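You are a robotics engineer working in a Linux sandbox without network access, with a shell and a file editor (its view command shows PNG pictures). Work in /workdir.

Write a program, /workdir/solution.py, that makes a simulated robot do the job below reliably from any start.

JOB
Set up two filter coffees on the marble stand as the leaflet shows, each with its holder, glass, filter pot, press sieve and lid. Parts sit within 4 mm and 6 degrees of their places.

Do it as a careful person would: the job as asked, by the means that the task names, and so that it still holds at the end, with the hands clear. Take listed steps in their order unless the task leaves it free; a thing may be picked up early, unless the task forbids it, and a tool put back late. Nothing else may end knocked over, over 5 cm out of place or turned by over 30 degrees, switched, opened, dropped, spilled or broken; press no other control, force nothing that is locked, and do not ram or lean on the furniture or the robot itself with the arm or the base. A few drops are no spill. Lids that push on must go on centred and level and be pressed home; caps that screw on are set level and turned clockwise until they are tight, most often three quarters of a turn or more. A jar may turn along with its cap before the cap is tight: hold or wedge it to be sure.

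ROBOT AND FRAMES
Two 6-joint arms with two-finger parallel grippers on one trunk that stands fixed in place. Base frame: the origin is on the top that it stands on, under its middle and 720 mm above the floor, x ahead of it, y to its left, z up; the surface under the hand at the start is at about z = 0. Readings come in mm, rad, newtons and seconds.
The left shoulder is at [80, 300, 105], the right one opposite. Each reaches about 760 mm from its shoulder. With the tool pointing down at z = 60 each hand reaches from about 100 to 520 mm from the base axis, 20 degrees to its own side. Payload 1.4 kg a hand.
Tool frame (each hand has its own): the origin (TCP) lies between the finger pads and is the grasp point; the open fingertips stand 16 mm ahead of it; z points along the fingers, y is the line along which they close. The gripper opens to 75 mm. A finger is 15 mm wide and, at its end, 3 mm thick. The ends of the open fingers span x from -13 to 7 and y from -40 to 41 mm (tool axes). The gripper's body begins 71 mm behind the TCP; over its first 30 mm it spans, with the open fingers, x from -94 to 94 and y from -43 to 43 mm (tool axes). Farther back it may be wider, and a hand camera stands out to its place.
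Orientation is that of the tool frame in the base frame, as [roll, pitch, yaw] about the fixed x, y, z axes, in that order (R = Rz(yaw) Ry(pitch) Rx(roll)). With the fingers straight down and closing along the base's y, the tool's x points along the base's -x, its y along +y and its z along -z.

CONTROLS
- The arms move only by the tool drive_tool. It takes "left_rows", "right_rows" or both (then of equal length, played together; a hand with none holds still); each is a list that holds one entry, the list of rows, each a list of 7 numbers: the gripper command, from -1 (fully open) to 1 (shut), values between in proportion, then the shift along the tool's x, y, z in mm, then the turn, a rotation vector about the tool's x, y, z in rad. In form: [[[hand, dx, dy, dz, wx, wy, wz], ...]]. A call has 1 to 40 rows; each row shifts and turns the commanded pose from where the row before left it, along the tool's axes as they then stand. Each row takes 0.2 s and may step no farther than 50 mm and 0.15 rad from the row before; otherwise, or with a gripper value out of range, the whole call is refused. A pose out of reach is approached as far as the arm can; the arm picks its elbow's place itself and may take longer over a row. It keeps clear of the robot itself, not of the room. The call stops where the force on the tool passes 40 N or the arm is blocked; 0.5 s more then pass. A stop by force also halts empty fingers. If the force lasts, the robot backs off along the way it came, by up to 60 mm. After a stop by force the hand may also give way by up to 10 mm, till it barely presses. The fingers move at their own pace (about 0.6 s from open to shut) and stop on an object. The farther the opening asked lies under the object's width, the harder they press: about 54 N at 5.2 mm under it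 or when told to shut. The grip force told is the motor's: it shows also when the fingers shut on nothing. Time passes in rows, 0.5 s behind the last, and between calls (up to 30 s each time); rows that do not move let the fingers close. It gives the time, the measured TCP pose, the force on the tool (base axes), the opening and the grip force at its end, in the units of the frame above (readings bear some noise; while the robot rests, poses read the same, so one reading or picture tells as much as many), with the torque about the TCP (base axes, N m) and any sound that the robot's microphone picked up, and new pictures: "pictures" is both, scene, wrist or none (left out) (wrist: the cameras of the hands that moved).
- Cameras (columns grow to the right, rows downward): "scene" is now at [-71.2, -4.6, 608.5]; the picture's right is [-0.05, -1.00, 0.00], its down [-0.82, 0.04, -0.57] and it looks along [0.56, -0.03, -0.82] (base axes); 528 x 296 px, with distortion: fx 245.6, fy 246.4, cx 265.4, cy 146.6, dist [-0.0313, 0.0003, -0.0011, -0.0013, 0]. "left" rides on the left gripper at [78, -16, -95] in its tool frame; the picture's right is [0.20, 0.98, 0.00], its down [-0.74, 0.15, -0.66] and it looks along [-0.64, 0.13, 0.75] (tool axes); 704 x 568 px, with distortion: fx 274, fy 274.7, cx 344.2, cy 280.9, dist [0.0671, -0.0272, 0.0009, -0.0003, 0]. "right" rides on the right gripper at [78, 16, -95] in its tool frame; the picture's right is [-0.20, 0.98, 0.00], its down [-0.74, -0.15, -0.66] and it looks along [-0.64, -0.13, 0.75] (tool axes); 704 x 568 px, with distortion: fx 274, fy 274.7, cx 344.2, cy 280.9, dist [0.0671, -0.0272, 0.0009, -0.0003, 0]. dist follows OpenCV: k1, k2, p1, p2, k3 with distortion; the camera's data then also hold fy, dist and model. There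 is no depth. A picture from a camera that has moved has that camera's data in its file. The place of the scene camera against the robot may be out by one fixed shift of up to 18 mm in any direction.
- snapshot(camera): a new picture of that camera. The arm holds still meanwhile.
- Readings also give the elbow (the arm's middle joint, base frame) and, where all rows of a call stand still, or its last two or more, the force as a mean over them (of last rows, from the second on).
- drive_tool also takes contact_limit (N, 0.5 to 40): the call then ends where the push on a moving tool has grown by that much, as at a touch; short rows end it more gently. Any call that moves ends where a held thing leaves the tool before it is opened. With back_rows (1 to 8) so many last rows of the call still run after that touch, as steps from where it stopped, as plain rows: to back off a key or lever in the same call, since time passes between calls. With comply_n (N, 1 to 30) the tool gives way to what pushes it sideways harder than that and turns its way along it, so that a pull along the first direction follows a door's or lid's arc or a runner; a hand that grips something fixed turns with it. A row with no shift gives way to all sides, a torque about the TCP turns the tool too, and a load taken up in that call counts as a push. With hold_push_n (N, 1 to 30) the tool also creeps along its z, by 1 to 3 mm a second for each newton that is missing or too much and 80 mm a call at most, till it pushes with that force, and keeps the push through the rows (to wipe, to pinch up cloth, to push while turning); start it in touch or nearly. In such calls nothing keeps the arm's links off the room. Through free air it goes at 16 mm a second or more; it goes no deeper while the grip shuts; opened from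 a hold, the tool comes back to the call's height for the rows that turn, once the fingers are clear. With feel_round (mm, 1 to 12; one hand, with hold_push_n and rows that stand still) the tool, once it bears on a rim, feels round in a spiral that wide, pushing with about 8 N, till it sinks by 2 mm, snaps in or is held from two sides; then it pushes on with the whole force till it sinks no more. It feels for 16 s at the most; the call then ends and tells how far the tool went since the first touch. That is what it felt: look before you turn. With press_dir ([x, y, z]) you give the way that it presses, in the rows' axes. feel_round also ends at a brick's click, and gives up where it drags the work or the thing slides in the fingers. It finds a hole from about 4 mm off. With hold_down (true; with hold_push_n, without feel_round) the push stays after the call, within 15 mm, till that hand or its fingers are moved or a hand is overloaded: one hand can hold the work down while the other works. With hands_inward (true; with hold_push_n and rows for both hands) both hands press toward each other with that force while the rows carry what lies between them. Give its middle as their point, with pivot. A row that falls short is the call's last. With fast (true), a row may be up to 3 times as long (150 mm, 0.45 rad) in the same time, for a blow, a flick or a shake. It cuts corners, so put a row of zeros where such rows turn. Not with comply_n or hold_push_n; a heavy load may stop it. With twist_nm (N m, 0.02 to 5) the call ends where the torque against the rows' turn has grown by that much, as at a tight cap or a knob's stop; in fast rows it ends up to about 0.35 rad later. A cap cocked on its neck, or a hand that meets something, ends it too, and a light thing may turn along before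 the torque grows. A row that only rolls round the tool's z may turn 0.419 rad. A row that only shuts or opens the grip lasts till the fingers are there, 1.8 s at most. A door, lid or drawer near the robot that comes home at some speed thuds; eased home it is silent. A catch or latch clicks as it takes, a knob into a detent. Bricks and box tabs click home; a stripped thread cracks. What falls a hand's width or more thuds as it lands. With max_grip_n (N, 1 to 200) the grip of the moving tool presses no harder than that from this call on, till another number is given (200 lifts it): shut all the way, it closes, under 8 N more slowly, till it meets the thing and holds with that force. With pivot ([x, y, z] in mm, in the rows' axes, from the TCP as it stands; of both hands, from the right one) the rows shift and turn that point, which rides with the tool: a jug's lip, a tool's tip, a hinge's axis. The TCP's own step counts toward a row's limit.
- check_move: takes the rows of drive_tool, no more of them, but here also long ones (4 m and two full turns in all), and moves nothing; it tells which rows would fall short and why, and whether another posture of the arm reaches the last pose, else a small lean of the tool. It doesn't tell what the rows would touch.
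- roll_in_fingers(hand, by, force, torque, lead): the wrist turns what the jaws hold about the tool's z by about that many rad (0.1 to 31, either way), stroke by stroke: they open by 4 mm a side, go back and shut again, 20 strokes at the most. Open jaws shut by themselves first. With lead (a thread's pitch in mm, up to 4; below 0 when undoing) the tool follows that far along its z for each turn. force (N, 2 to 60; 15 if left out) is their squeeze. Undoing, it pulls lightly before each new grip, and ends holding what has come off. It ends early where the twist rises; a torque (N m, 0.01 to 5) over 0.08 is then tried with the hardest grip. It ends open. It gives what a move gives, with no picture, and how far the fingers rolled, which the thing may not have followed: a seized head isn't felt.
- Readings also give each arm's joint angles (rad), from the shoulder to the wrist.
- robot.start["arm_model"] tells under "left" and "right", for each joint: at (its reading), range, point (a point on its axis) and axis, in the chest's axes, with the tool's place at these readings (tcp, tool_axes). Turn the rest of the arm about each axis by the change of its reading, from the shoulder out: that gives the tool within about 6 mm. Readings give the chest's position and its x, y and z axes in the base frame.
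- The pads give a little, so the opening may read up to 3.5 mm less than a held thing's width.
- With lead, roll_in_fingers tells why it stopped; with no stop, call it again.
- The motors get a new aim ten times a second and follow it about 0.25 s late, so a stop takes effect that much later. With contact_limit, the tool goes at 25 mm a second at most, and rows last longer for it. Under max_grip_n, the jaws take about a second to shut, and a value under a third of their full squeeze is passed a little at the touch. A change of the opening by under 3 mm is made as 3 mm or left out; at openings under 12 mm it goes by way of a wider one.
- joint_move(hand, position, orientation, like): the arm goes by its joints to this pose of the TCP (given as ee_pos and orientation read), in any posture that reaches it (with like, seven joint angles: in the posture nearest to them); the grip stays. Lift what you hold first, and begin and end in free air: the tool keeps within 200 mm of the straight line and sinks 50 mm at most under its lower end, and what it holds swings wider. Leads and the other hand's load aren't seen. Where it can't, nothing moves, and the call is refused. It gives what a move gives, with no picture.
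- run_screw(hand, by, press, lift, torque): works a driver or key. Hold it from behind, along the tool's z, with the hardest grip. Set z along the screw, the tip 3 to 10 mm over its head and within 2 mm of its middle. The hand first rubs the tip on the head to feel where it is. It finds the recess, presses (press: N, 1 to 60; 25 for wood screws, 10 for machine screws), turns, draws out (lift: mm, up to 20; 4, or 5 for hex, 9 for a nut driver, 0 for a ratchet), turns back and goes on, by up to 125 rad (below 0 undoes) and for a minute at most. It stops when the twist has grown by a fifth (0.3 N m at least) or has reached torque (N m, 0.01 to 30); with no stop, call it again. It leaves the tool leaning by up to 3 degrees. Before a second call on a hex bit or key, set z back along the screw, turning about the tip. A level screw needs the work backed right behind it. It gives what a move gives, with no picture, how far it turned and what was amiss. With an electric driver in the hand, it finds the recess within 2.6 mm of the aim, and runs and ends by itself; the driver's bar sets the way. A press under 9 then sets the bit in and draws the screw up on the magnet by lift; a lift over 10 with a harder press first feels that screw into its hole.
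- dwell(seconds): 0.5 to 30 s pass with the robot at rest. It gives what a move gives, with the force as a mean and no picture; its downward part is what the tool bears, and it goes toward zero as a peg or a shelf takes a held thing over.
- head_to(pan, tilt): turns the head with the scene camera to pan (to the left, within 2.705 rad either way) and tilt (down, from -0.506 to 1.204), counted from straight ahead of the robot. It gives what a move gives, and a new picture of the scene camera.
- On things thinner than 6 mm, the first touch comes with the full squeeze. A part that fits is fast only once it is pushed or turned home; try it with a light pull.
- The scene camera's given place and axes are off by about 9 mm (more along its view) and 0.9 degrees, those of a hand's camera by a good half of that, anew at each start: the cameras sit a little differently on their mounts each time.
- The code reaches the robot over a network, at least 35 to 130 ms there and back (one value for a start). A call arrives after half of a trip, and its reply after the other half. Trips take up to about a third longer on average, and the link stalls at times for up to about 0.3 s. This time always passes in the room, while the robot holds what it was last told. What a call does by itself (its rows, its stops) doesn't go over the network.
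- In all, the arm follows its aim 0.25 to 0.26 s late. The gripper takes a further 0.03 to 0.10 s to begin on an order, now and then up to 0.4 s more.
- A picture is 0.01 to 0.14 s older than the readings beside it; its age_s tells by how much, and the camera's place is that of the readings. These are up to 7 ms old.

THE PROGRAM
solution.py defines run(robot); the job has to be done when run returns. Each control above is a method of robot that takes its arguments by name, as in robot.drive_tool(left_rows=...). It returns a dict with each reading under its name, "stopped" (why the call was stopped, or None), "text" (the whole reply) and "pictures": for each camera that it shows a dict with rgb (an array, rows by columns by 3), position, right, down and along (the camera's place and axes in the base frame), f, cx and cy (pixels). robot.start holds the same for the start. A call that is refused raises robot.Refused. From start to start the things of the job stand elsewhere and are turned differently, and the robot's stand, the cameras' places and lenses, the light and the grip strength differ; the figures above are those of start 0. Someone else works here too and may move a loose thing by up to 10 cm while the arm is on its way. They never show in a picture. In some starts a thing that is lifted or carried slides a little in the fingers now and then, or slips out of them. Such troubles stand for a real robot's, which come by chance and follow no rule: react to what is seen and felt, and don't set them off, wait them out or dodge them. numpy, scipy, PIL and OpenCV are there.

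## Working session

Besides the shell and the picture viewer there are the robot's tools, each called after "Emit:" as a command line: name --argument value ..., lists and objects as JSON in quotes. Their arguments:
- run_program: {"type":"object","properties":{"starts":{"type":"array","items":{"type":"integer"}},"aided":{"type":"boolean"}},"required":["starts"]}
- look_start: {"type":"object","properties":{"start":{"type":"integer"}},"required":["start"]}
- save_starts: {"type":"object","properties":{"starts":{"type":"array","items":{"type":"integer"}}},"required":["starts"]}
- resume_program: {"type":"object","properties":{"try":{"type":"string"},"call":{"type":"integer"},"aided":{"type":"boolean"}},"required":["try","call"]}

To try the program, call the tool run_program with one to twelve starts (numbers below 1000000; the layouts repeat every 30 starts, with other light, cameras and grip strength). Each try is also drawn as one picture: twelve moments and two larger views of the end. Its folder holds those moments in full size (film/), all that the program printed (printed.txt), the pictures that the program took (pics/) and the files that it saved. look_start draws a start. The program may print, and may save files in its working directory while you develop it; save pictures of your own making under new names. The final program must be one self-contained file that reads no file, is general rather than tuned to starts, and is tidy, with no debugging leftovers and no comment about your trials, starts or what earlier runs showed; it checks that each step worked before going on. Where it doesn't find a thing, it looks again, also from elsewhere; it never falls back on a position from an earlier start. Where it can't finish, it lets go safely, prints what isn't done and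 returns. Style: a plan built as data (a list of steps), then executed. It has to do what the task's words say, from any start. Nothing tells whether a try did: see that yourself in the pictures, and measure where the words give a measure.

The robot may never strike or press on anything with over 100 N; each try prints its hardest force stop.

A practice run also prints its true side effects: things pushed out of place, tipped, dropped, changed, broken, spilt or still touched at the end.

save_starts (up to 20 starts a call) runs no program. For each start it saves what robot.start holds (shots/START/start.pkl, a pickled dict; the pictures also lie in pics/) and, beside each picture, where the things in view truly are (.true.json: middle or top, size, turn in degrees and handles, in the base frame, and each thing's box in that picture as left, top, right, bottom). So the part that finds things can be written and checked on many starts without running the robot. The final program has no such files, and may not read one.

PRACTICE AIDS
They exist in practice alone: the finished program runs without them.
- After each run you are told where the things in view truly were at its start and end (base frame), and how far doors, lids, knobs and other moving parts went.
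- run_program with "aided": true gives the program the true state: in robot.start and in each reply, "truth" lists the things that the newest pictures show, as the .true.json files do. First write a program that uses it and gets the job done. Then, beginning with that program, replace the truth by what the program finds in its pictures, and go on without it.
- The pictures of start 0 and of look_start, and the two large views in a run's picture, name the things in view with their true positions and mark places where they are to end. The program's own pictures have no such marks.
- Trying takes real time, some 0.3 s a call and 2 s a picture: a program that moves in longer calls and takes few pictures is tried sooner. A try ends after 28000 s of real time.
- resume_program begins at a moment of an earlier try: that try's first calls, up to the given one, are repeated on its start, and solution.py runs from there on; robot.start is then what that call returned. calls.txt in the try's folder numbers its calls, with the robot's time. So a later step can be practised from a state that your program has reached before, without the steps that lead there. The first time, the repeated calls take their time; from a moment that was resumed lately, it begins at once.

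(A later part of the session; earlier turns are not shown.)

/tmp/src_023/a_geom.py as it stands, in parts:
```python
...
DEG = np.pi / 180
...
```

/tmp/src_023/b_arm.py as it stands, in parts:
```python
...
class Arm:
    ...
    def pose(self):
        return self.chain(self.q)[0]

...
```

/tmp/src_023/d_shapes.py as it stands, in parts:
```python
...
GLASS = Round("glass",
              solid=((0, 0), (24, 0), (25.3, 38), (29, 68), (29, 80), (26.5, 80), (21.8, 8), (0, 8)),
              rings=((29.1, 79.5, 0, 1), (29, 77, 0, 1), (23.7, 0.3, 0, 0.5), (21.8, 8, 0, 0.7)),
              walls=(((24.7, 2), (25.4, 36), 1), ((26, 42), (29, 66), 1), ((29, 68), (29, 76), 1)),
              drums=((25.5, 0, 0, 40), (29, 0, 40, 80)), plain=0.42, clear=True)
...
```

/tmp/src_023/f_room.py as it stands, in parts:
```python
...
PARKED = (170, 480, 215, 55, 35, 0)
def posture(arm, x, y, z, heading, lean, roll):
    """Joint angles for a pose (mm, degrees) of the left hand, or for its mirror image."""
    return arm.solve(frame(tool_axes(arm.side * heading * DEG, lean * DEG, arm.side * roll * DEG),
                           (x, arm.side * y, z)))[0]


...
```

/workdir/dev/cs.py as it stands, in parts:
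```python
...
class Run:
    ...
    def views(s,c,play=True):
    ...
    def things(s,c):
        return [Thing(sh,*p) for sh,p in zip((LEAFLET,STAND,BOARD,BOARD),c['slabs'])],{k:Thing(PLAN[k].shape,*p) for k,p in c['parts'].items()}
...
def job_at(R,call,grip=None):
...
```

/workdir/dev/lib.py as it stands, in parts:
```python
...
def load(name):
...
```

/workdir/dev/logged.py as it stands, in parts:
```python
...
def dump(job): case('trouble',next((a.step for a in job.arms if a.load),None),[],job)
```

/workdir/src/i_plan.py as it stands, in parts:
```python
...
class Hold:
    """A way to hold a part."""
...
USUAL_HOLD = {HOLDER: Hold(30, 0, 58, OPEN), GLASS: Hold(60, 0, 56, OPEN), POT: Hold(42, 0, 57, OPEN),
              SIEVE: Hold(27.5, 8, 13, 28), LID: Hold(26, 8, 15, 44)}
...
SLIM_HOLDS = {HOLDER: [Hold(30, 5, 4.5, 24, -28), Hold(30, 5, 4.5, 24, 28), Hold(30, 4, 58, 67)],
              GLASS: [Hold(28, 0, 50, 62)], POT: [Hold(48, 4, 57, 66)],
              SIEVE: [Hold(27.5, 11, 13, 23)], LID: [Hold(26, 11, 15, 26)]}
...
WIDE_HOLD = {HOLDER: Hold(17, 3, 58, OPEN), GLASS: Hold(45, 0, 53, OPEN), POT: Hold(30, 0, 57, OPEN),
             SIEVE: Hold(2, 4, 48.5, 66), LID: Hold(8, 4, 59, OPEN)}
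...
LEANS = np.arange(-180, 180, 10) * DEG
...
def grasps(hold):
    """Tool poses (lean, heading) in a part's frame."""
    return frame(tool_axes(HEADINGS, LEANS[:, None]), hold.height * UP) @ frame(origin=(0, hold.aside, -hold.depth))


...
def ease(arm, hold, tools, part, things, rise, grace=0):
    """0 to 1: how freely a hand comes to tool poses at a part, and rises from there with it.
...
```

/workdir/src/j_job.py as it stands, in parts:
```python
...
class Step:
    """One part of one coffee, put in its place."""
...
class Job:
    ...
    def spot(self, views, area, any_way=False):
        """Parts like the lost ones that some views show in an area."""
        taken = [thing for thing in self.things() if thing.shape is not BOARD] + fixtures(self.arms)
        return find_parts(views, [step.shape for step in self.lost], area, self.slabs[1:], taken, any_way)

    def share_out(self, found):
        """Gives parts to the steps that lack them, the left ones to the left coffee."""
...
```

Emit:
run_program --starts '[56,33,44,49]' --aided true

```text
start 56: the program ran to its end; ended at 3375 s after 821 calls; force stops 0; side effects: none; picture: runs/026_start56/film.png
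truly, at the start (base frame, mm): marble stand middle [265.0, -128.0, 9.0], turned -62.0 degrees; glass holder middle [228.0, 297.0, 29.0], turned 146.0 degrees; coffee glass middle [483.0, 196.0, 50.0], turned -155.0 degrees; filter pot middle [439.0, 27.0, 39.0], turned -118.0 degrees; press sieve middle [352.0, 239.0, 27.0], turned -40.0 degrees; filter lid middle [248.0, 113.0, 26.0], turned 21.0 degrees; glass holder middle [183.0, -384.0, 30.0], turned -77.0 degrees; coffee glass middle [443.0, -588.0, 27.0], turned -178.0 degrees; filter pot middle [445.0, -344.0, 39.0], turned 90.0 degrees; press sieve middle [351.0, -391.0, 27.0], turned -90.0 degrees; filter lid middle [283.0, -486.0, 26.0], turned -3.0 degrees; left filter coffee parts board middle [351.0, 142.0, 5.0], turned -95.0 degrees; right filter coffee parts board middle [346.0, -391.0, 5.0], turned -90.0 degrees
truly, at the end (base frame, mm): marble stand middle [265.0, -128.0, 9.0], turned -62.0 degrees; glass holder middle [234.0, -70.0, 32.0], turned 118.0 degrees; coffee glass middle [239.0, -79.0, 52.0], turned -59.0 degrees; filter pot middle [239.0, -78.0, 113.0], turned -86.0 degrees; filter lid middle [238.0, -78.0, 151.0], turned 7.0 degrees; glass holder middle [296.0, -186.0, 32.0], turned -62.0 degrees; coffee glass middle [291.0, -177.0, 52.0], turned -9.0 degrees; filter pot middle [292.0, -178.0, 113.0], turned 100.0 degrees; filter lid middle [291.0, -178.0, 151.0], turned 131.0 degrees; right filter coffee parts board middle [346.0, -391.0, 5.0], turned -90.0 degrees; left filter coffee parts board middle [351.0, 142.0, 5.0], turned -95.0 degrees
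A part has slipped out of the fingers.
The left coffee's holder did not go down into its seat.
A part has slipped out of the fingers.
A part has slipped out of the fingers.
A part has slipped out of the fingers.
A part has slipped out of the fingers.
A part has slipped out of the fingers.
A part has slipped out of the fingers.
A part has slipped out of the fingers.
The right coffee's sieve is not where it was.
A part has slipped out of the fingers.
A part has slipped out of the fingers.
Both filter coffees are set up.
calls 821 pics 340 wall 4147 robot 2807 cpu 1149 mem 293

start 33: the program ran to its end; ended at 1777 s after 547 calls; force stops 0; side effects: none; picture: runs/026_start33/film.png
truly, at the start (base frame, mm): marble stand middle [288.0, -34.0, 9.0], turned -169.0 degrees; glass holder middle [235.0, 325.0, 34.0], turned -153.0 degrees; coffee glass middle [324.0, 122.0, 50.0], turned 60.0 degrees; filter pot middle [447.0, 134.0, 39.0], turned 91.0 degrees; press sieve middle [468.0, 221.0, 27.0], turned 151.0 degrees; filter lid middle [213.0, 179.0, 26.0], turned 175.0 degrees; glass holder middle [281.0, -349.0, 34.0], turned -92.0 degrees; coffee glass middle [451.0, -490.0, 27.0], turned 157.0 degrees; filter pot middle [464.0, -182.0, 39.0], turned -92.0 degrees; press sieve middle [486.0, -309.0, 27.0], turned 157.0 degrees; filter lid middle [207.0, -238.0, 22.0], turned 75.0 degrees; right filter coffee parts board middle [358.0, -292.0, 5.0], turned -92.0 degrees; left filter coffee parts board middle [337.0, 222.0, 5.0], turned -94.0 degrees; filter coffee leaflet middle [622.0, -30.0, 133.0], turned -90.0 degrees
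truly, at the end (base frame, mm): marble stand middle [288.0, -34.0, 9.0], turned -169.0 degrees; glass holder middle [223.0, -48.0, 32.0], turned -168.0 degrees; coffee glass middle [233.0, -44.0, 52.0], turned 129.0 degrees; filter pot middle [234.0, -45.0, 113.0], turned 84.0 degrees; filter lid middle [234.0, -45.0, 151.0], turned 178.0 degrees; glass holder middle [354.0, -22.0, 32.0], turned 11.0 degrees; coffee glass middle [344.0, -23.0, 52.0], turned -162.0 degrees; filter pot middle [343.0, -24.0, 113.0], turned 99.0 degrees; filter lid middle [344.0, -24.0, 151.0], turned 90.0 degrees; right filter coffee parts board middle [358.0, -292.0, 5.0], turned -92.0 degrees; left filter coffee parts board middle [337.0, 222.0, 5.0], turned -94.0 degrees
A part has slipped out of the fingers.
A part has slipped out of the fingers.
A part has slipped out of the fingers.
The left coffee's glass is not exactly in its place.
A part has slipped out of the fingers.
A part has slipped out of the fingers.
A part has slipped out of the fingers.
A part has slipped out of the fingers.
A part has slipped out of the fingers.
A part has slipped out of the fingers.
A part has slipped out of the fingers.
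Both filter coffees are set up.
calls 547 pics 206 wall 2207 robot 1592 cpu 447 mem 287

start 44: the program ran to its end; ended at 10015 s after 1422 calls; force stops 0; side effects: filtre pot1 on the floor; filtre glass1 broken; picture: runs/026_start44/film.png
truly, at the start (base frame, mm): marble stand middle [277.0, -20.0, 9.0], turned -3.0 degrees; glass holder middle [213.0, 369.0, 34.0], turned 150.0 degrees; coffee glass middle [398.0, 380.0, 50.0], turned -34.0 degrees; filter pot middle [405.0, 199.0, 39.0], turned 80.0 degrees; press sieve middle [511.0, 384.0, 23.0], turned -136.0 degrees; filter lid middle [272.0, 187.0, 26.0], turned -134.0 degrees; glass holder middle [298.0, -279.0, 34.0], turned -11.0 degrees; coffee glass middle [494.0, -331.0, 50.0], turned -136.0 degrees; filter pot middle [438.0, -189.0, 39.0], turned 20.0 degrees; press sieve middle [336.0, -140.0, 27.0], turned -173.0 degrees; filter lid middle [243.0, -184.0, 26.0], turned -41.0 degrees; left filter coffee parts board middle [357.0, 285.0, 5.0], turned -90.0 degrees; right filter coffee parts board middle [353.0, -247.0, 5.0], turned -82.0 degrees; filter coffee leaflet middle [626.0, 37.0, 133.0], turned -91.0 degrees
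truly, at the end (base frame, mm): marble stand middle [277.0, -20.0, 9.0], turned -3.0 degrees; glass holder middle [211.0, -17.0, 32.0], turned 177.0 degrees; coffee glass middle [220.0, -18.0, 52.0], turned 93.0 degrees; filter pot middle [405.0, 199.0, 39.0], turned 80.0 degrees; press sieve middle [511.0, 384.0, 23.0], turned -136.0 degrees; filter lid middle [268.0, 178.0, 26.0], turned -132.0 degrees; glass holder middle [344.0, -24.0, 32.0], turned -3.0 degrees; press sieve middle [336.0, -140.0, 27.0], turned -173.0 degrees; filter lid middle [243.0, -184.0, 26.0], turned -41.0 degrees; left filter coffee parts board middle [357.0, 285.0, 5.0], turned -90.0 degrees; right filter coffee parts board middle [353.0, -247.0, 5.0], turned -82.0 degrees
A part has slipped out of the fingers.
The right coffee's holder is not where it was.
A part has slipped out of the fingers.
The right coffee's holder is not where it was.
A part has slipped out of the fingers.
A part has slipped out of the fingers.
No hand can move the right coffee's glass.
No hand can move the right coffee's glass.
No hand can move the right coffee's glass.
No hand can move the right coffee's glass.
The fingers missed the right coffee's glass.
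The fingers missed the right coffee's glass.
Not in place: the right coffee's glass, the left coffee's pot, the right coffee's pot, the left coffee's sieve, the right coffee's sieve, the left coffee's lid, the right coffee's lid.
calls 1422 pics 844 wall 11906 robot 7227 cpu 4386 mem 287

start 49: the program ran to its end; ended at 1157 s after 259 calls; force stops 0; side effects: none; picture: runs/026_start49/film.png
truly, at the start (base frame, mm): marble stand middle [348.0, -135.0, 9.0], turned 5.0 degrees; glass holder middle [135.0, 59.0, 27.0], turned 141.0 degrees; coffee glass middle [454.0, 222.0, 50.0], turned -164.0 degrees; filter pot middle [327.0, 71.0, 39.0], turned -25.0 degrees; press sieve middle [335.0, 249.0, 25.0], turned 155.0 degrees; filter lid middle [235.0, 64.0, 26.0], turned -95.0 degrees; glass holder middle [289.0, -501.0, 31.0], turned 14.0 degrees; coffee glass middle [397.0, -460.0, 50.0], turned -108.0 degrees; filter pot middle [463.0, -308.0, 39.0], turned 176.0 degrees; press sieve middle [347.0, -309.0, 27.0], turned 120.0 degrees; filter lid middle [241.0, -344.0, 26.0], turned 93.0 degrees; right filter coffee parts board middle [357.0, -367.0, 5.0], turned -89.0 degrees; left filter coffee parts board middle [316.0, 122.0, 5.0], turned -95.0 degrees; filter coffee leaflet middle [624.0, -149.0, 133.0], turned -91.0 degrees
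truly, at the end (base frame, mm): marble stand middle [348.0, -135.0, 9.0], turned 5.0 degrees; glass holder middle [282.0, -141.0, 32.0], turned -175.0 degrees; coffee glass middle [291.0, -140.0, 52.0], turned -164.0 degrees; filter pot middle [327.0, 71.0, 39.0], turned -25.0 degrees; press sieve middle [335.0, 249.0, 25.0], turned 155.0 degrees; filter lid middle [235.0, 64.0, 26.0], turned -95.0 degrees; glass holder middle [413.0, -129.0, 32.0], turned 5.0 degrees; coffee glass middle [325.0, -221.0, 27.0], turned -91.0 degrees; filter pot middle [463.0, -308.0, 39.0], turned 176.0 degrees; press sieve middle [347.0, -309.0, 27.0], turned 120.0 degrees; filter lid middle [241.0, -344.0, 26.0], turned 93.0 degrees; right filter coffee parts board middle [357.0, -367.0, 5.0], turned -89.0 degrees; left filter coffee parts board middle [316.0, 122.0, 5.0], turned -95.0 degrees
A part has slipped out of the fingers.
A part has slipped out of the fingers.
A part has slipped out of the fingers.
A part has slipped out of the fingers.
No hand can move the right coffee's glass.
No hand can move the right coffee's glass.
No hand can move the right coffee's glass.
No hand can move the right coffee's glass.
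No hand can move the right coffee's glass.
No hand can move the right coffee's glass.
Not in place: the right coffee's glass, the left coffee's pot, the right coffee's pot, the left coffee's sieve, the right coffee's sieve, the left coffee's lid, the right coffee's lid.
calls 259 pics 133 wall 1555 robot 1015 cpu 377 mem 280
```

```bash
cd /workdir; for s in 44 49; do echo == $s; grep -E "DROP|maybe|found|plan|!!|gripped|sight" runs/026_start$s/notes.txt | sed "s/the left coffee's /l-/;s/the right coffee's /r-/" | tr -s ' ' | awk '/DROP r-glass/{p=1} p' | cut -c1-130 | head -$([ $s = 44 ] && echo 70 || echo 14); done; grep -h DROP runs/026_*/notes.txt | sed "s/the left coffee's /l-/;s/the right coffee's /r-/" | tr -s ' ' | grep glass
```

```text
== 44
[337] DROP r-glass [ 418.72 -159.68 117.86]
[338] !! a part has slipped out of the fingers
[363] maybe 0.47 [ 504.49 -136.37 44.88] tilt 138 -> 0.26 [ 502.18 -138.22 46.09] tilt 135
[376] maybe 0.42 [546.52 97.92 45.48] tilt 141 -> 0.44 [547.19 99.11 47.68] tilt 135
[381] maybe 0.51 [548.64 -2.07 47.05] tilt 135 -> 0.42 [550.45 -3.23 45.06] tilt 135
[386] maybe 0.47 [546.6 70.36 48.52] tilt 134 -> 0.47 [550.43 72.42 45.03] tilt 135
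[409] maybe 0.44 [ 497.37 -384.12 42.23] tilt 18 -> 0.33 [ 496.56 -384.99 42.41] tilt 17
[421] maybe 0.49 [ 29.84 -442.4 38.7 ] tilt 62 -> 0.22 [ 29.05 -443.1 38.26] tilt 63
[435] maybe 0.52 [545.11 116.76 45.18] tilt 144 -> 0.36 [545.38 115.22 49.19] tilt 136
[442] maybe 0.44 [516.54 395.98 48.85] tilt 162 -> 0.40 [516.54 396.16 48.7 ] tilt 162
[456] maybe 0.46 [271.64 179.46 57.85] tilt 174 -> 0.47 [271.79 179.76 58.23] tilt 175
[469] maybe 0.45 [502.5 347.54 53.27] tilt 144 -> 0.33 [500.41 348.45 52.29] tilt 143
[477] maybe 0.43 [520.29 386.99 46.82] tilt 161 -> 0.41 [521.26 386.71 45.58] tilt 158
[486] found r-glass 0.47 [550.43 72.42 45.03] tilt 135
[486] plan 0.00 left lean -180 tilt 135 direct
[486] plan 0.00 left lean -180 tilt 135 direct
[486] !! no hand can move r-glass
[501] maybe 0.50 [400.94 159.77 56.5 ] tilt 44 -> 0.27 [400.77 160.1 56.77] tilt 44
[514] maybe 0.44 [ 312.97 -137.78 48.96] tilt 139 -> 0.36 [ 311.97 -138.96 48.36] tilt 139
[520] maybe 0.44 [ 548.36 -122.99 47.45] tilt 135 -> 0.51 [ 550.59 -124.52 46.32] tilt 135
[520] found r-glass 0.51 [ 550.59 -124.52 46.32] tilt 135
[520] plan 0.00 left lean -180 tilt 135 direct
[520] plan 0.00 left lean -180 tilt 135 direct
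[520] !! no hand can move r-glass
[540] maybe 0.43 [ 317.98 -134.52 50.67] tilt 139 -> 0.36 [ 317.02 -134.07 51.3 ] tilt 139
[546] maybe 0.42 [ 547.72 -120.48 48.58] tilt 132 -> 0.42 [ 551.22 -115.93 46.01] tilt 133
[551] maybe 0.43 [546.8 99.07 45.56] tilt 139 -> 0.45 [546.87 97.34 48.37] tilt 133
[565] maybe 0.45 [ 526.19 -265.35 44.09] tilt 140 -> 0.37 [ 524.92 -265.2 43.51] tilt 137
[572] maybe 0.45 [ 521.68 -278.52 49.28] tilt 138 -> 0.30 [ 520.98 -278.98 48.96] tilt 137
[586] maybe 0.42 [308.36 1.25 63.28] tilt 136 -> 0.40 [309.26 0.9 62. ] tilt 134
[591] maybe 0.46 [ 249.25 -175.96 58.21] tilt 175 -> 0.44 [ 248.67 -177.87 56.92] tilt 175
[597] maybe 0.44 [301.87 -6.51 64.42] tilt 133 -> 0.35 [303.06 -8.13 62.65] tilt 134
[617] maybe 0.54 [536.81 85.91 48.71] tilt 147 -> 0.38 [536.38 87.06 49.54] tilt 147
[624] maybe 0.45 [517.01 396.8 47.74] tilt 163 -> 0.40 [516.69 396.94 47.74] tilt 162
[635] maybe 0.54 [ 517.32 -338.8 42.22] tilt 20 -> 0.36 [ 523.48 -340.65 46.63] tilt 24
[648] maybe 0.49 [357.33 149.48 47.52] tilt 27 -> 0.41 [360.21 151.05 46.07] tilt 27
[652] maybe 0.44 [104.81 363.65 47.35] tilt 148 -> 0.39 [106.5 364.83 45.56] tilt 149
[663] maybe 0.47 [ 29.21 -440.66 38.2 ] tilt 65 -> 0.23 [ 27.49 -441.13 37.62] tilt 66
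[678] maybe 0.46 [507.73 345.06 49.84] tilt 145 -> 0.35 [504.79 345.44 51.21] tilt 142
[686] maybe 0.43 [519.14 383.98 47.02] tilt 159 -> 0.42 [520.24 385.03 45.65] tilt 158
[693] maybe 0.46 [574.93 385.3 47.94] tilt 30 -> 0.34 [579.09 386.16 44.19] tilt 36
[702] found r-glass 0.45 [546.87 97.34 48.37] tilt 133
[702] plan 0.00 left lean -180 tilt 133 direct
[702] plan 0.00 left lean -180 tilt 133 direct
[702] !! no hand can move r-glass
[716] maybe 0.50 [546.15 -65.73 46.76] tilt 138 -> 0.40 [548.05 -67.12 45.51] tilt 140
[728] maybe 0.43 [546.24 -87.64 50.15] tilt 135 -> 0.46 [546.69 -87.61 50.1 ] tilt 135
[742] maybe 0.48 [531.74 94.93 52.55] tilt 147 -> 0.39 [532.15 96.41 53.64] tilt 145
[749] maybe 0.43 [517.04 397.3 47.61] tilt 162 -> 0.41 [516.48 397.59 47.43] tilt 162
[770] maybe 0.49 [ 542.86 -103.39 47.44] tilt 146 -> 0.30 [ 546.55 -103.81 45.31] tilt 147
[783] maybe 0.43 [373.12 177.36 49.01] tilt 46 -> 0.33 [385.07 187.23 40.72] tilt 64
[790] maybe 0.43 [321.9 403.78 56.5 ] tilt 154 -> 0.29 [322.05 403.05 57.24] tilt 150
[797] maybe 0.44 [271.01 178.9 58.51] tilt 174 -> 0.45 [271.12 179.47 58.56] tilt 175
[813] maybe 0.49 [505.34 341.1 51.47] tilt 144 -> 0.36 [504.12 342.36 52.02] tilt 141
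[826] maybe 0.46 [ 347.39 -134.81 52.02] tilt 12 -> 0.34 [ 349.38 -136.07 51.08] tilt 12
[845] maybe 0.43 [ 497.18 -372.9 47.44] tilt 19 -> 0.36 [ 500.79 -372.78 42.88] tilt 27
[852] found r-glass 0.46 [546.69 -87.61 50.1 ] tilt 135
[852] plan 0.00 left lean -180 tilt 135 direct
[852] plan 0.00 left lean -180 tilt 135 direct
[852] !! no hand can move r-glass
[866] maybe 0.43 [401.1 33.53 43.52] tilt 29 -> 0.28 [392.43 33.16 42.31] tilt 27
[879] maybe 0.47 [ 313.95 -139.45 46.87] tilt 140 -> 0.29 [ 318.96 -140.95 45.37] tilt 143
[885] maybe 0.42 [543.5 -89.81 46.21] tilt 144 -> 0.46 [545.25 -88.78 50.39] tilt 137
[899] maybe 0.52 [541.61 -95.34 48.47] tilt 146 -> 0.36 [542.18 -94.87 49.64] tilt 143
[914] maybe 0.46 [348.71 144.88 43.52] tilt 23 -> 0.37 [349.31 145.29 43.15] tilt 24
[920] maybe 0.42 [323.78 5.05 63.95] tilt 142 -> 0.40 [323.42 4.13 63.73] tilt 141
[935] maybe 0.51 [545.28 117.46 44.32] tilt 144 -> 0.35 [547.65 116.16 43.34] tilt 145
[942] maybe 0.43 [517.19 397.67 47.03] tilt 163 -> 0.40 [517.89 397.14 47.07] tilt 162
[954] maybe 0.45 [ 247.96 -174.63 54.68] tilt 169 -> 0.42 [ 247.98 -177.39 54.13] tilt 171
[966] maybe 0.52 [ 520.12 -342.01 41.08] tilt 20 -> 0.33 [ 521.24 -343.93 41.46] tilt 18
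== 49
[189] DROP r-glass [ 411.87 -213.54 93.8 ]
[190] !! a part has slipped out of the fingers
[205] maybe 0.64 [ 334.23 -213.52 28.26] tilt 86 -> 0.71 [ 334.27 -213.53 28. ] tilt 86
[205] found r-glass 0.71 [ 334.27 -213.53 28. ] tilt 86
[205] plan 0.00 left lean -180 tilt 86 direct
[205] plan 0.00 left lean -180 tilt 86 direct
[205] plan 0.00 left lean -180 tilt 86 direct
[205] !! no hand can move r-glass
[214] maybe 0.70 [ 334.56 -213.3 28.1 ] tilt 86 -> 0.70 [ 334.55 -213.3 28.07] tilt 86
[214] found r-glass 0.70 [ 334.55 -213.3 28.07] tilt 86
[214] plan 0.00 left lean -180 tilt 86 direct
[214] plan 0.00 left lean -180 tilt 86 direct
[214] plan 0.00 left lean -180 tilt 86 direct
[214] !! no hand can move r-glass
[126] DROP l-glass [242.6 -36.03 79.77]
[176] DROP r-glass [ 336.64 -492.13 69.66]
[242] DROP l-glass [362.6 302.84 47.23]
[337] DROP r-glass [ 418.72 -159.68 117.86]
[139] DROP l-glass [399.04 44.47 77.52]
[189] DROP r-glass [ 411.87 -213.54 93.8 ]
[173] DROP l-glass [294.66 -7.56 104.94]
[259] DROP r-glass [ 343.75 -390.05 140.68]
```

View /workdir/runs/026_start44/film.png

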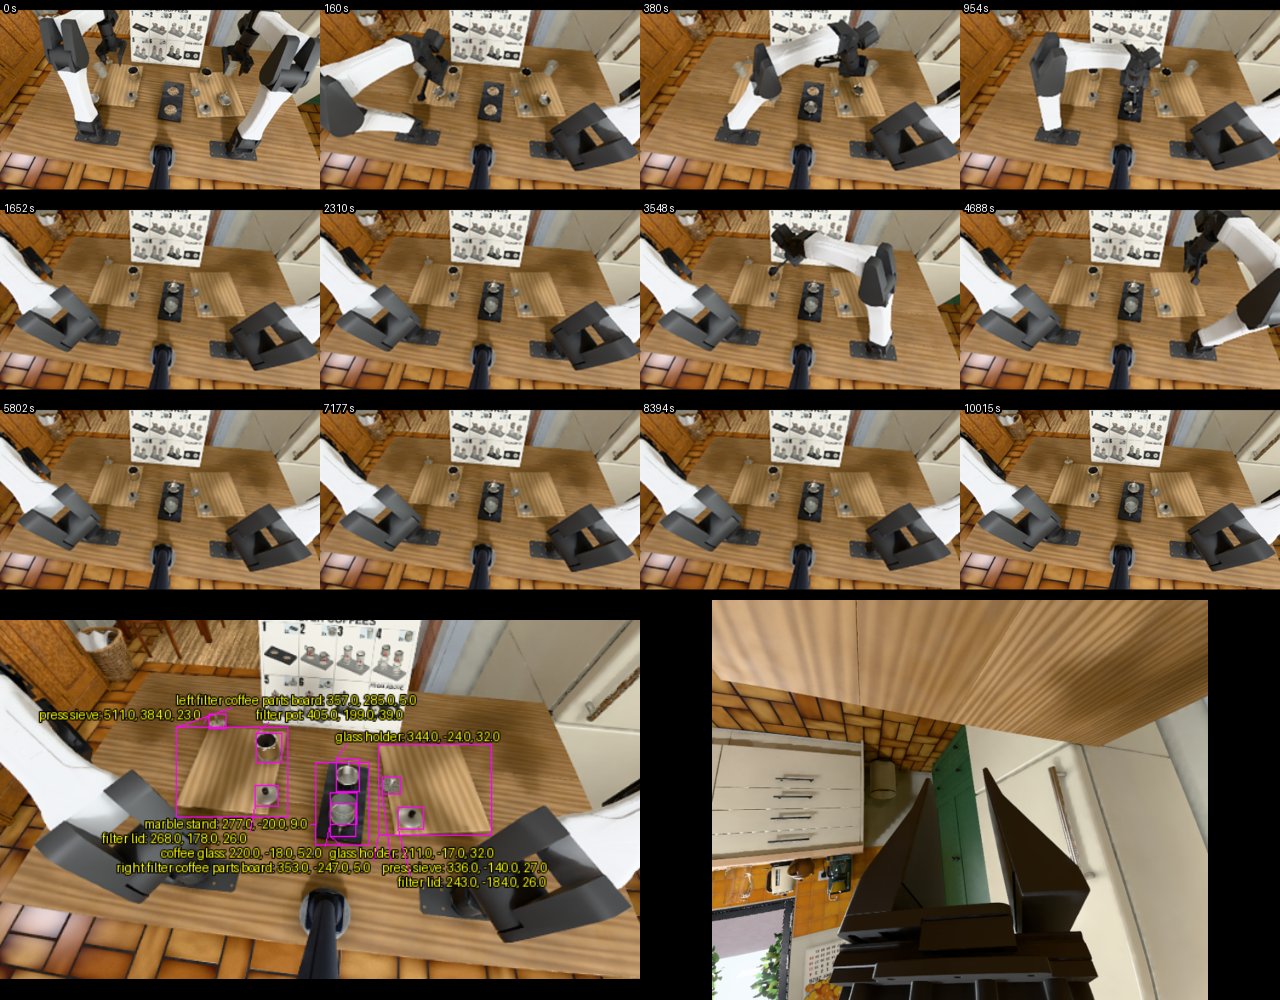

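```bash
cd /workdir && export OMP_NUM_THREADS=1 && cat > dev/t66.py <<'EOF'
exec(open('/workdir/dev/cs.py').read())
def say(*a): print(*a)
f=open('/workdir/runs/026_start44/log.pkl','rb')
for i in range(352):
    d=pickle.load(f)
    if i>=327: print(i,d['time_s'],np.round(d['right_ee_pos']),d['right_grip_width'],np.round(d['right_ft_force']),[(k,d[k]) for k in d if 'sound' in k or 'hear' in k],[(o['name'][-5:],np.round(o['centre']).tolist(),o['tilt']) for o in d.get('truth') or [] if o['name'] in('coffee glass','filter pot') and o['centre'][1]<-50] if d['pictures'] else '')
R=Run('026_start49');J=job_at(R,210);st=Step(GLASS,1);J.lost=set()
c=[c for c in R.C if c['kind']=='locate'][-1];V=R.views(c);J.lost={st};p,=J.spot(V,((250,420),(-300,-150)),True);J.share_out([p]);print(p.pose[:3,2]);pickle.dump(p.pose,open('/tmp/g49.pkl','wb'))
for a in J.arms: a.motors=posture(a,*PARKED)
T=J.things(st)
for hold in (USUAL_HOLD[GLASS],*SLIM_HOLDS[GLASS],WIDE_HOLD[GLASS],Hold(28,9,50,62),Hold(15,9,49,62),Hold(60,9,56,67),Hold(45,9,53,64)):
    tools=p.pose@grasps(hold)
    for a in J.arms:
        e=ease(a,hold,tools,p,T,25);print(hold.height,hold.depth,a.hand,e.max().round(2),(e>0).sum(),sorted({int(round(LEANS[i]/DEG)) for i in np.nonzero(e)[0]}))
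EOF
python dev/t66.py
```

```text
327 1217.5 [ 216. -122.  139.] 40.0 [ 0. -0.  0.] [] [('glass', [494.0, -331.0, 50.0], 0), ('r pot', [438.0, -189.0, 39.0], 0)]
328 1227.5 [ 216. -122.  139.] 40.0 [ 1. -0.  0.] [] 
329 1228.5 [ 216. -122.  139.] 75.0 [-0.  0. -1.] [] 
330 1233.3 [ 471. -329.  136.] 75.0 [ 4. -1.  1.] [] [('glass', [494.0, -331.0, 50.0], 0), ('r pot', [438.0, -189.0, 39.0], 0)]
331 1235.2 [ 483. -330.  104.] 75.0 [ 2. -0.  2.] [] [('glass', [494.0, -331.0, 50.0], 0), ('r pot', [438.0, -189.0, 39.0], 0)]
332 1236.6 [ 486. -330.   97.] 75.0 [-1.  0.  1.] [] 
333 1238.2 [ 493. -332.   72.] 75.0 [-2. -0.  0.] [] 
334 1239.1 [ 495. -332.   68.] 75.0 [0. 1. 0.] [] 
335 1241.1 [ 495. -332.   65.] 56.4 [ 0. -1.  1.] [] 
336 1243.2 [ 493. -332.   88.] 56.4 [-0.  1. -2.] [] 
337 1248.7 [ 415. -168.  173.] 64.4 [1. 0. 0.] [] 
338 1253.2 [ 415. -168.  175.] 0.0 [-0.  0. -1.] [('heard', 'crash, thud, thud')] 
339 1254.2 [ 415. -168.  175.] 20.0 [-1.  0.  0.] [] 
340 1256.8 [ 403. -172.  214.] 20.0 [1. 1. 2.] [] 
341 1261.4 [ 330. -177.  155.] 20.0 [2. 1. 3.] [] [('r pot', [178.0, -716.0, -689.0], 94)]
342 1264.0 [ 364. -238.  155.] 20.0 [-2.  1. -1.] [] [('r pot', [178.0, -716.0, -689.0], 94)]
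343 1269.7 [ 329. -125.  144.] 20.0 [-0. -1. -2.] [] [('r pot', [178.0, -716.0, -689.0], 94)]
344 1272.6 [ 247. -126.  142.] 20.0 [0. 3. 1.] [] [('r pot', [178.0, -716.0, -689.0], 94)]
345 1280.3 [ 168. -477.  209.] 20.0 [ 0.  1. -1.] [] 
346 1288.6 [ 168. -477.  209.] 20.0 [0. 0. 0.] [] [('r pot', [178.0, -716.0, -689.0], 94)]
347 1291.0 [ 168. -477.  209.] 20.0 [ 0.  1. -0.] [] [('r pot', [178.0, -716.0, -689.0], 94)]
348 1329.6 [ 167. -477.  209.] 20.0 [ 0. -1. -0.] [] 
349 1330.6 [ 167. -477.  209.] 20.0 [-0.  0.  0.] [] 
350 1335.7 [ 361. -251.  168.] 20.0 [-1. -0.  0.] [] [('r pot', [178.0, -716.0, -689.0], 94)]
351 1339.3 [ 348. -302.  152.] 20.0 [0. 1. 1.] [] [('r pot', [178.0, -716.0, -689.0], 94)]
found the right coffee's glass 0.72 [ 334.18 -213.53   28.18] tilt 86
[-1.   -0.04  0.07]
60 0 left 0.0 0 []
60 0 right 0.0 0 []
28 0 left 0.0 0 []
28 0 right 0.0 0 []
45 0 left 0.0 0 []
45 0 right 0.0 0 []
28 9 left 0.0 0 []
28 9 right 0.59 9 [-90, -80, -70, -60, -50, -40]
15 9 left 0.0 0 []
15 9 right 0.52 11 [-90, -80, -70, -60, -50, -40]
60 9 left 0.0 0 []
60 9 right 0.72 8 [-100, -90, -80, -70, -60, -50, -40]
45 9 left 0.0 0 []
45 9 right 0.66 9 [-100, -90, -80, -70, -60, -50, -40]
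```

```bash
cd /workdir; ls; ls src dev | head -150; wc -l src/*.py; md5sum solution.py /tmp/final_023.py; ls runs | tail -40
```

```text
__pycache__
dev
ev.sh
mk.sh
mkdrop.sh
mont.py
nv.sh
pics
runs
shots
solution.py
src
start0
v
dev:
abs.py
base.py
blends.pkl
chk.py
cs.py
design.py
drops.py
e1.py
e2.py
e3.py
ed.py
ends.py
ev.py
final.py
fing.pkl
fitk.py
fitk2.py
jt.py
kin.py
lay.py
lib.py
logged.py
near.py
ov.py
pp.py
probe_body.py
pv.py
resume.py
rig0.py
sabotage.py
set0
set1
sfm.py
t1.py
t10.py
t11.py
t12.py
t13.py
t14.py
t15.py
t16.py
t17.py
t18.py
t19.py
t2.py
t20.py
t21.py
t22.py
t23.py
t24.py
t25.py
t26.py
t27.py
t28.py
t3.py
t30.py
t31.py
t32.py
t33.py
t34.py
t35.py
t36.py
t37.py
t38.py
t39.py
t4.py
t40.py
t41.py
t42.py
t43.py
t44.py
t45.py
t46.py
t47.py
t48.py
t49.py
t5.py
t50.py
t51.py
t52.py
t53.py
t54.py
t55.py
t56.py
t57.py
t57b.py
t57c.py
t58.py
t59.py
t6.py
t60.py
t61.py
t62.py
t63.py
t64.py
t65.py
t66.py
t7.py
t8.py
t9.py
vw.py

src:
a_geom.py
b_arm.py
c_cam.py
d_shapes.py
e_fit.py
f_room.py
g_rig.py
h_find.py
i_plan.py
j_job.py
   126 src/a_geom.py
   140 src/b_arm.py
   172 src/c_cam.py
   211 src/d_shapes.py
   179 src/e_fit.py
   164 src/f_room.py
   100 src/g_rig.py
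   311 src/h_find.py
   211 src/i_plan.py
   538 src/j_job.py
  2152 total
9639bc49bd13c02aa537fcd7841d1e01  solution.py
41bfbfa317b69a72e00b11fef4a2336e  /tmp/final_023.py
018_start15
018_start16
018_start20
019_start14
019_start16
019_start20
019_start22
019_start24
019_start25
019_start26
019_start27
020_start2
020_start25
021_start13
021_start17
021_start25
021_start28
021_start5
021_start7
022_start25
023_start130
023_start231
023_start332
023_start433
023_start534
023_start635
023_start736
023_start837
024_start1204
024_start1537
024_start1819
024_start2125
024_start2429
024_start2718
024_start3026
024_start3312
026_start33
026_start44
026_start49
026_start56
```

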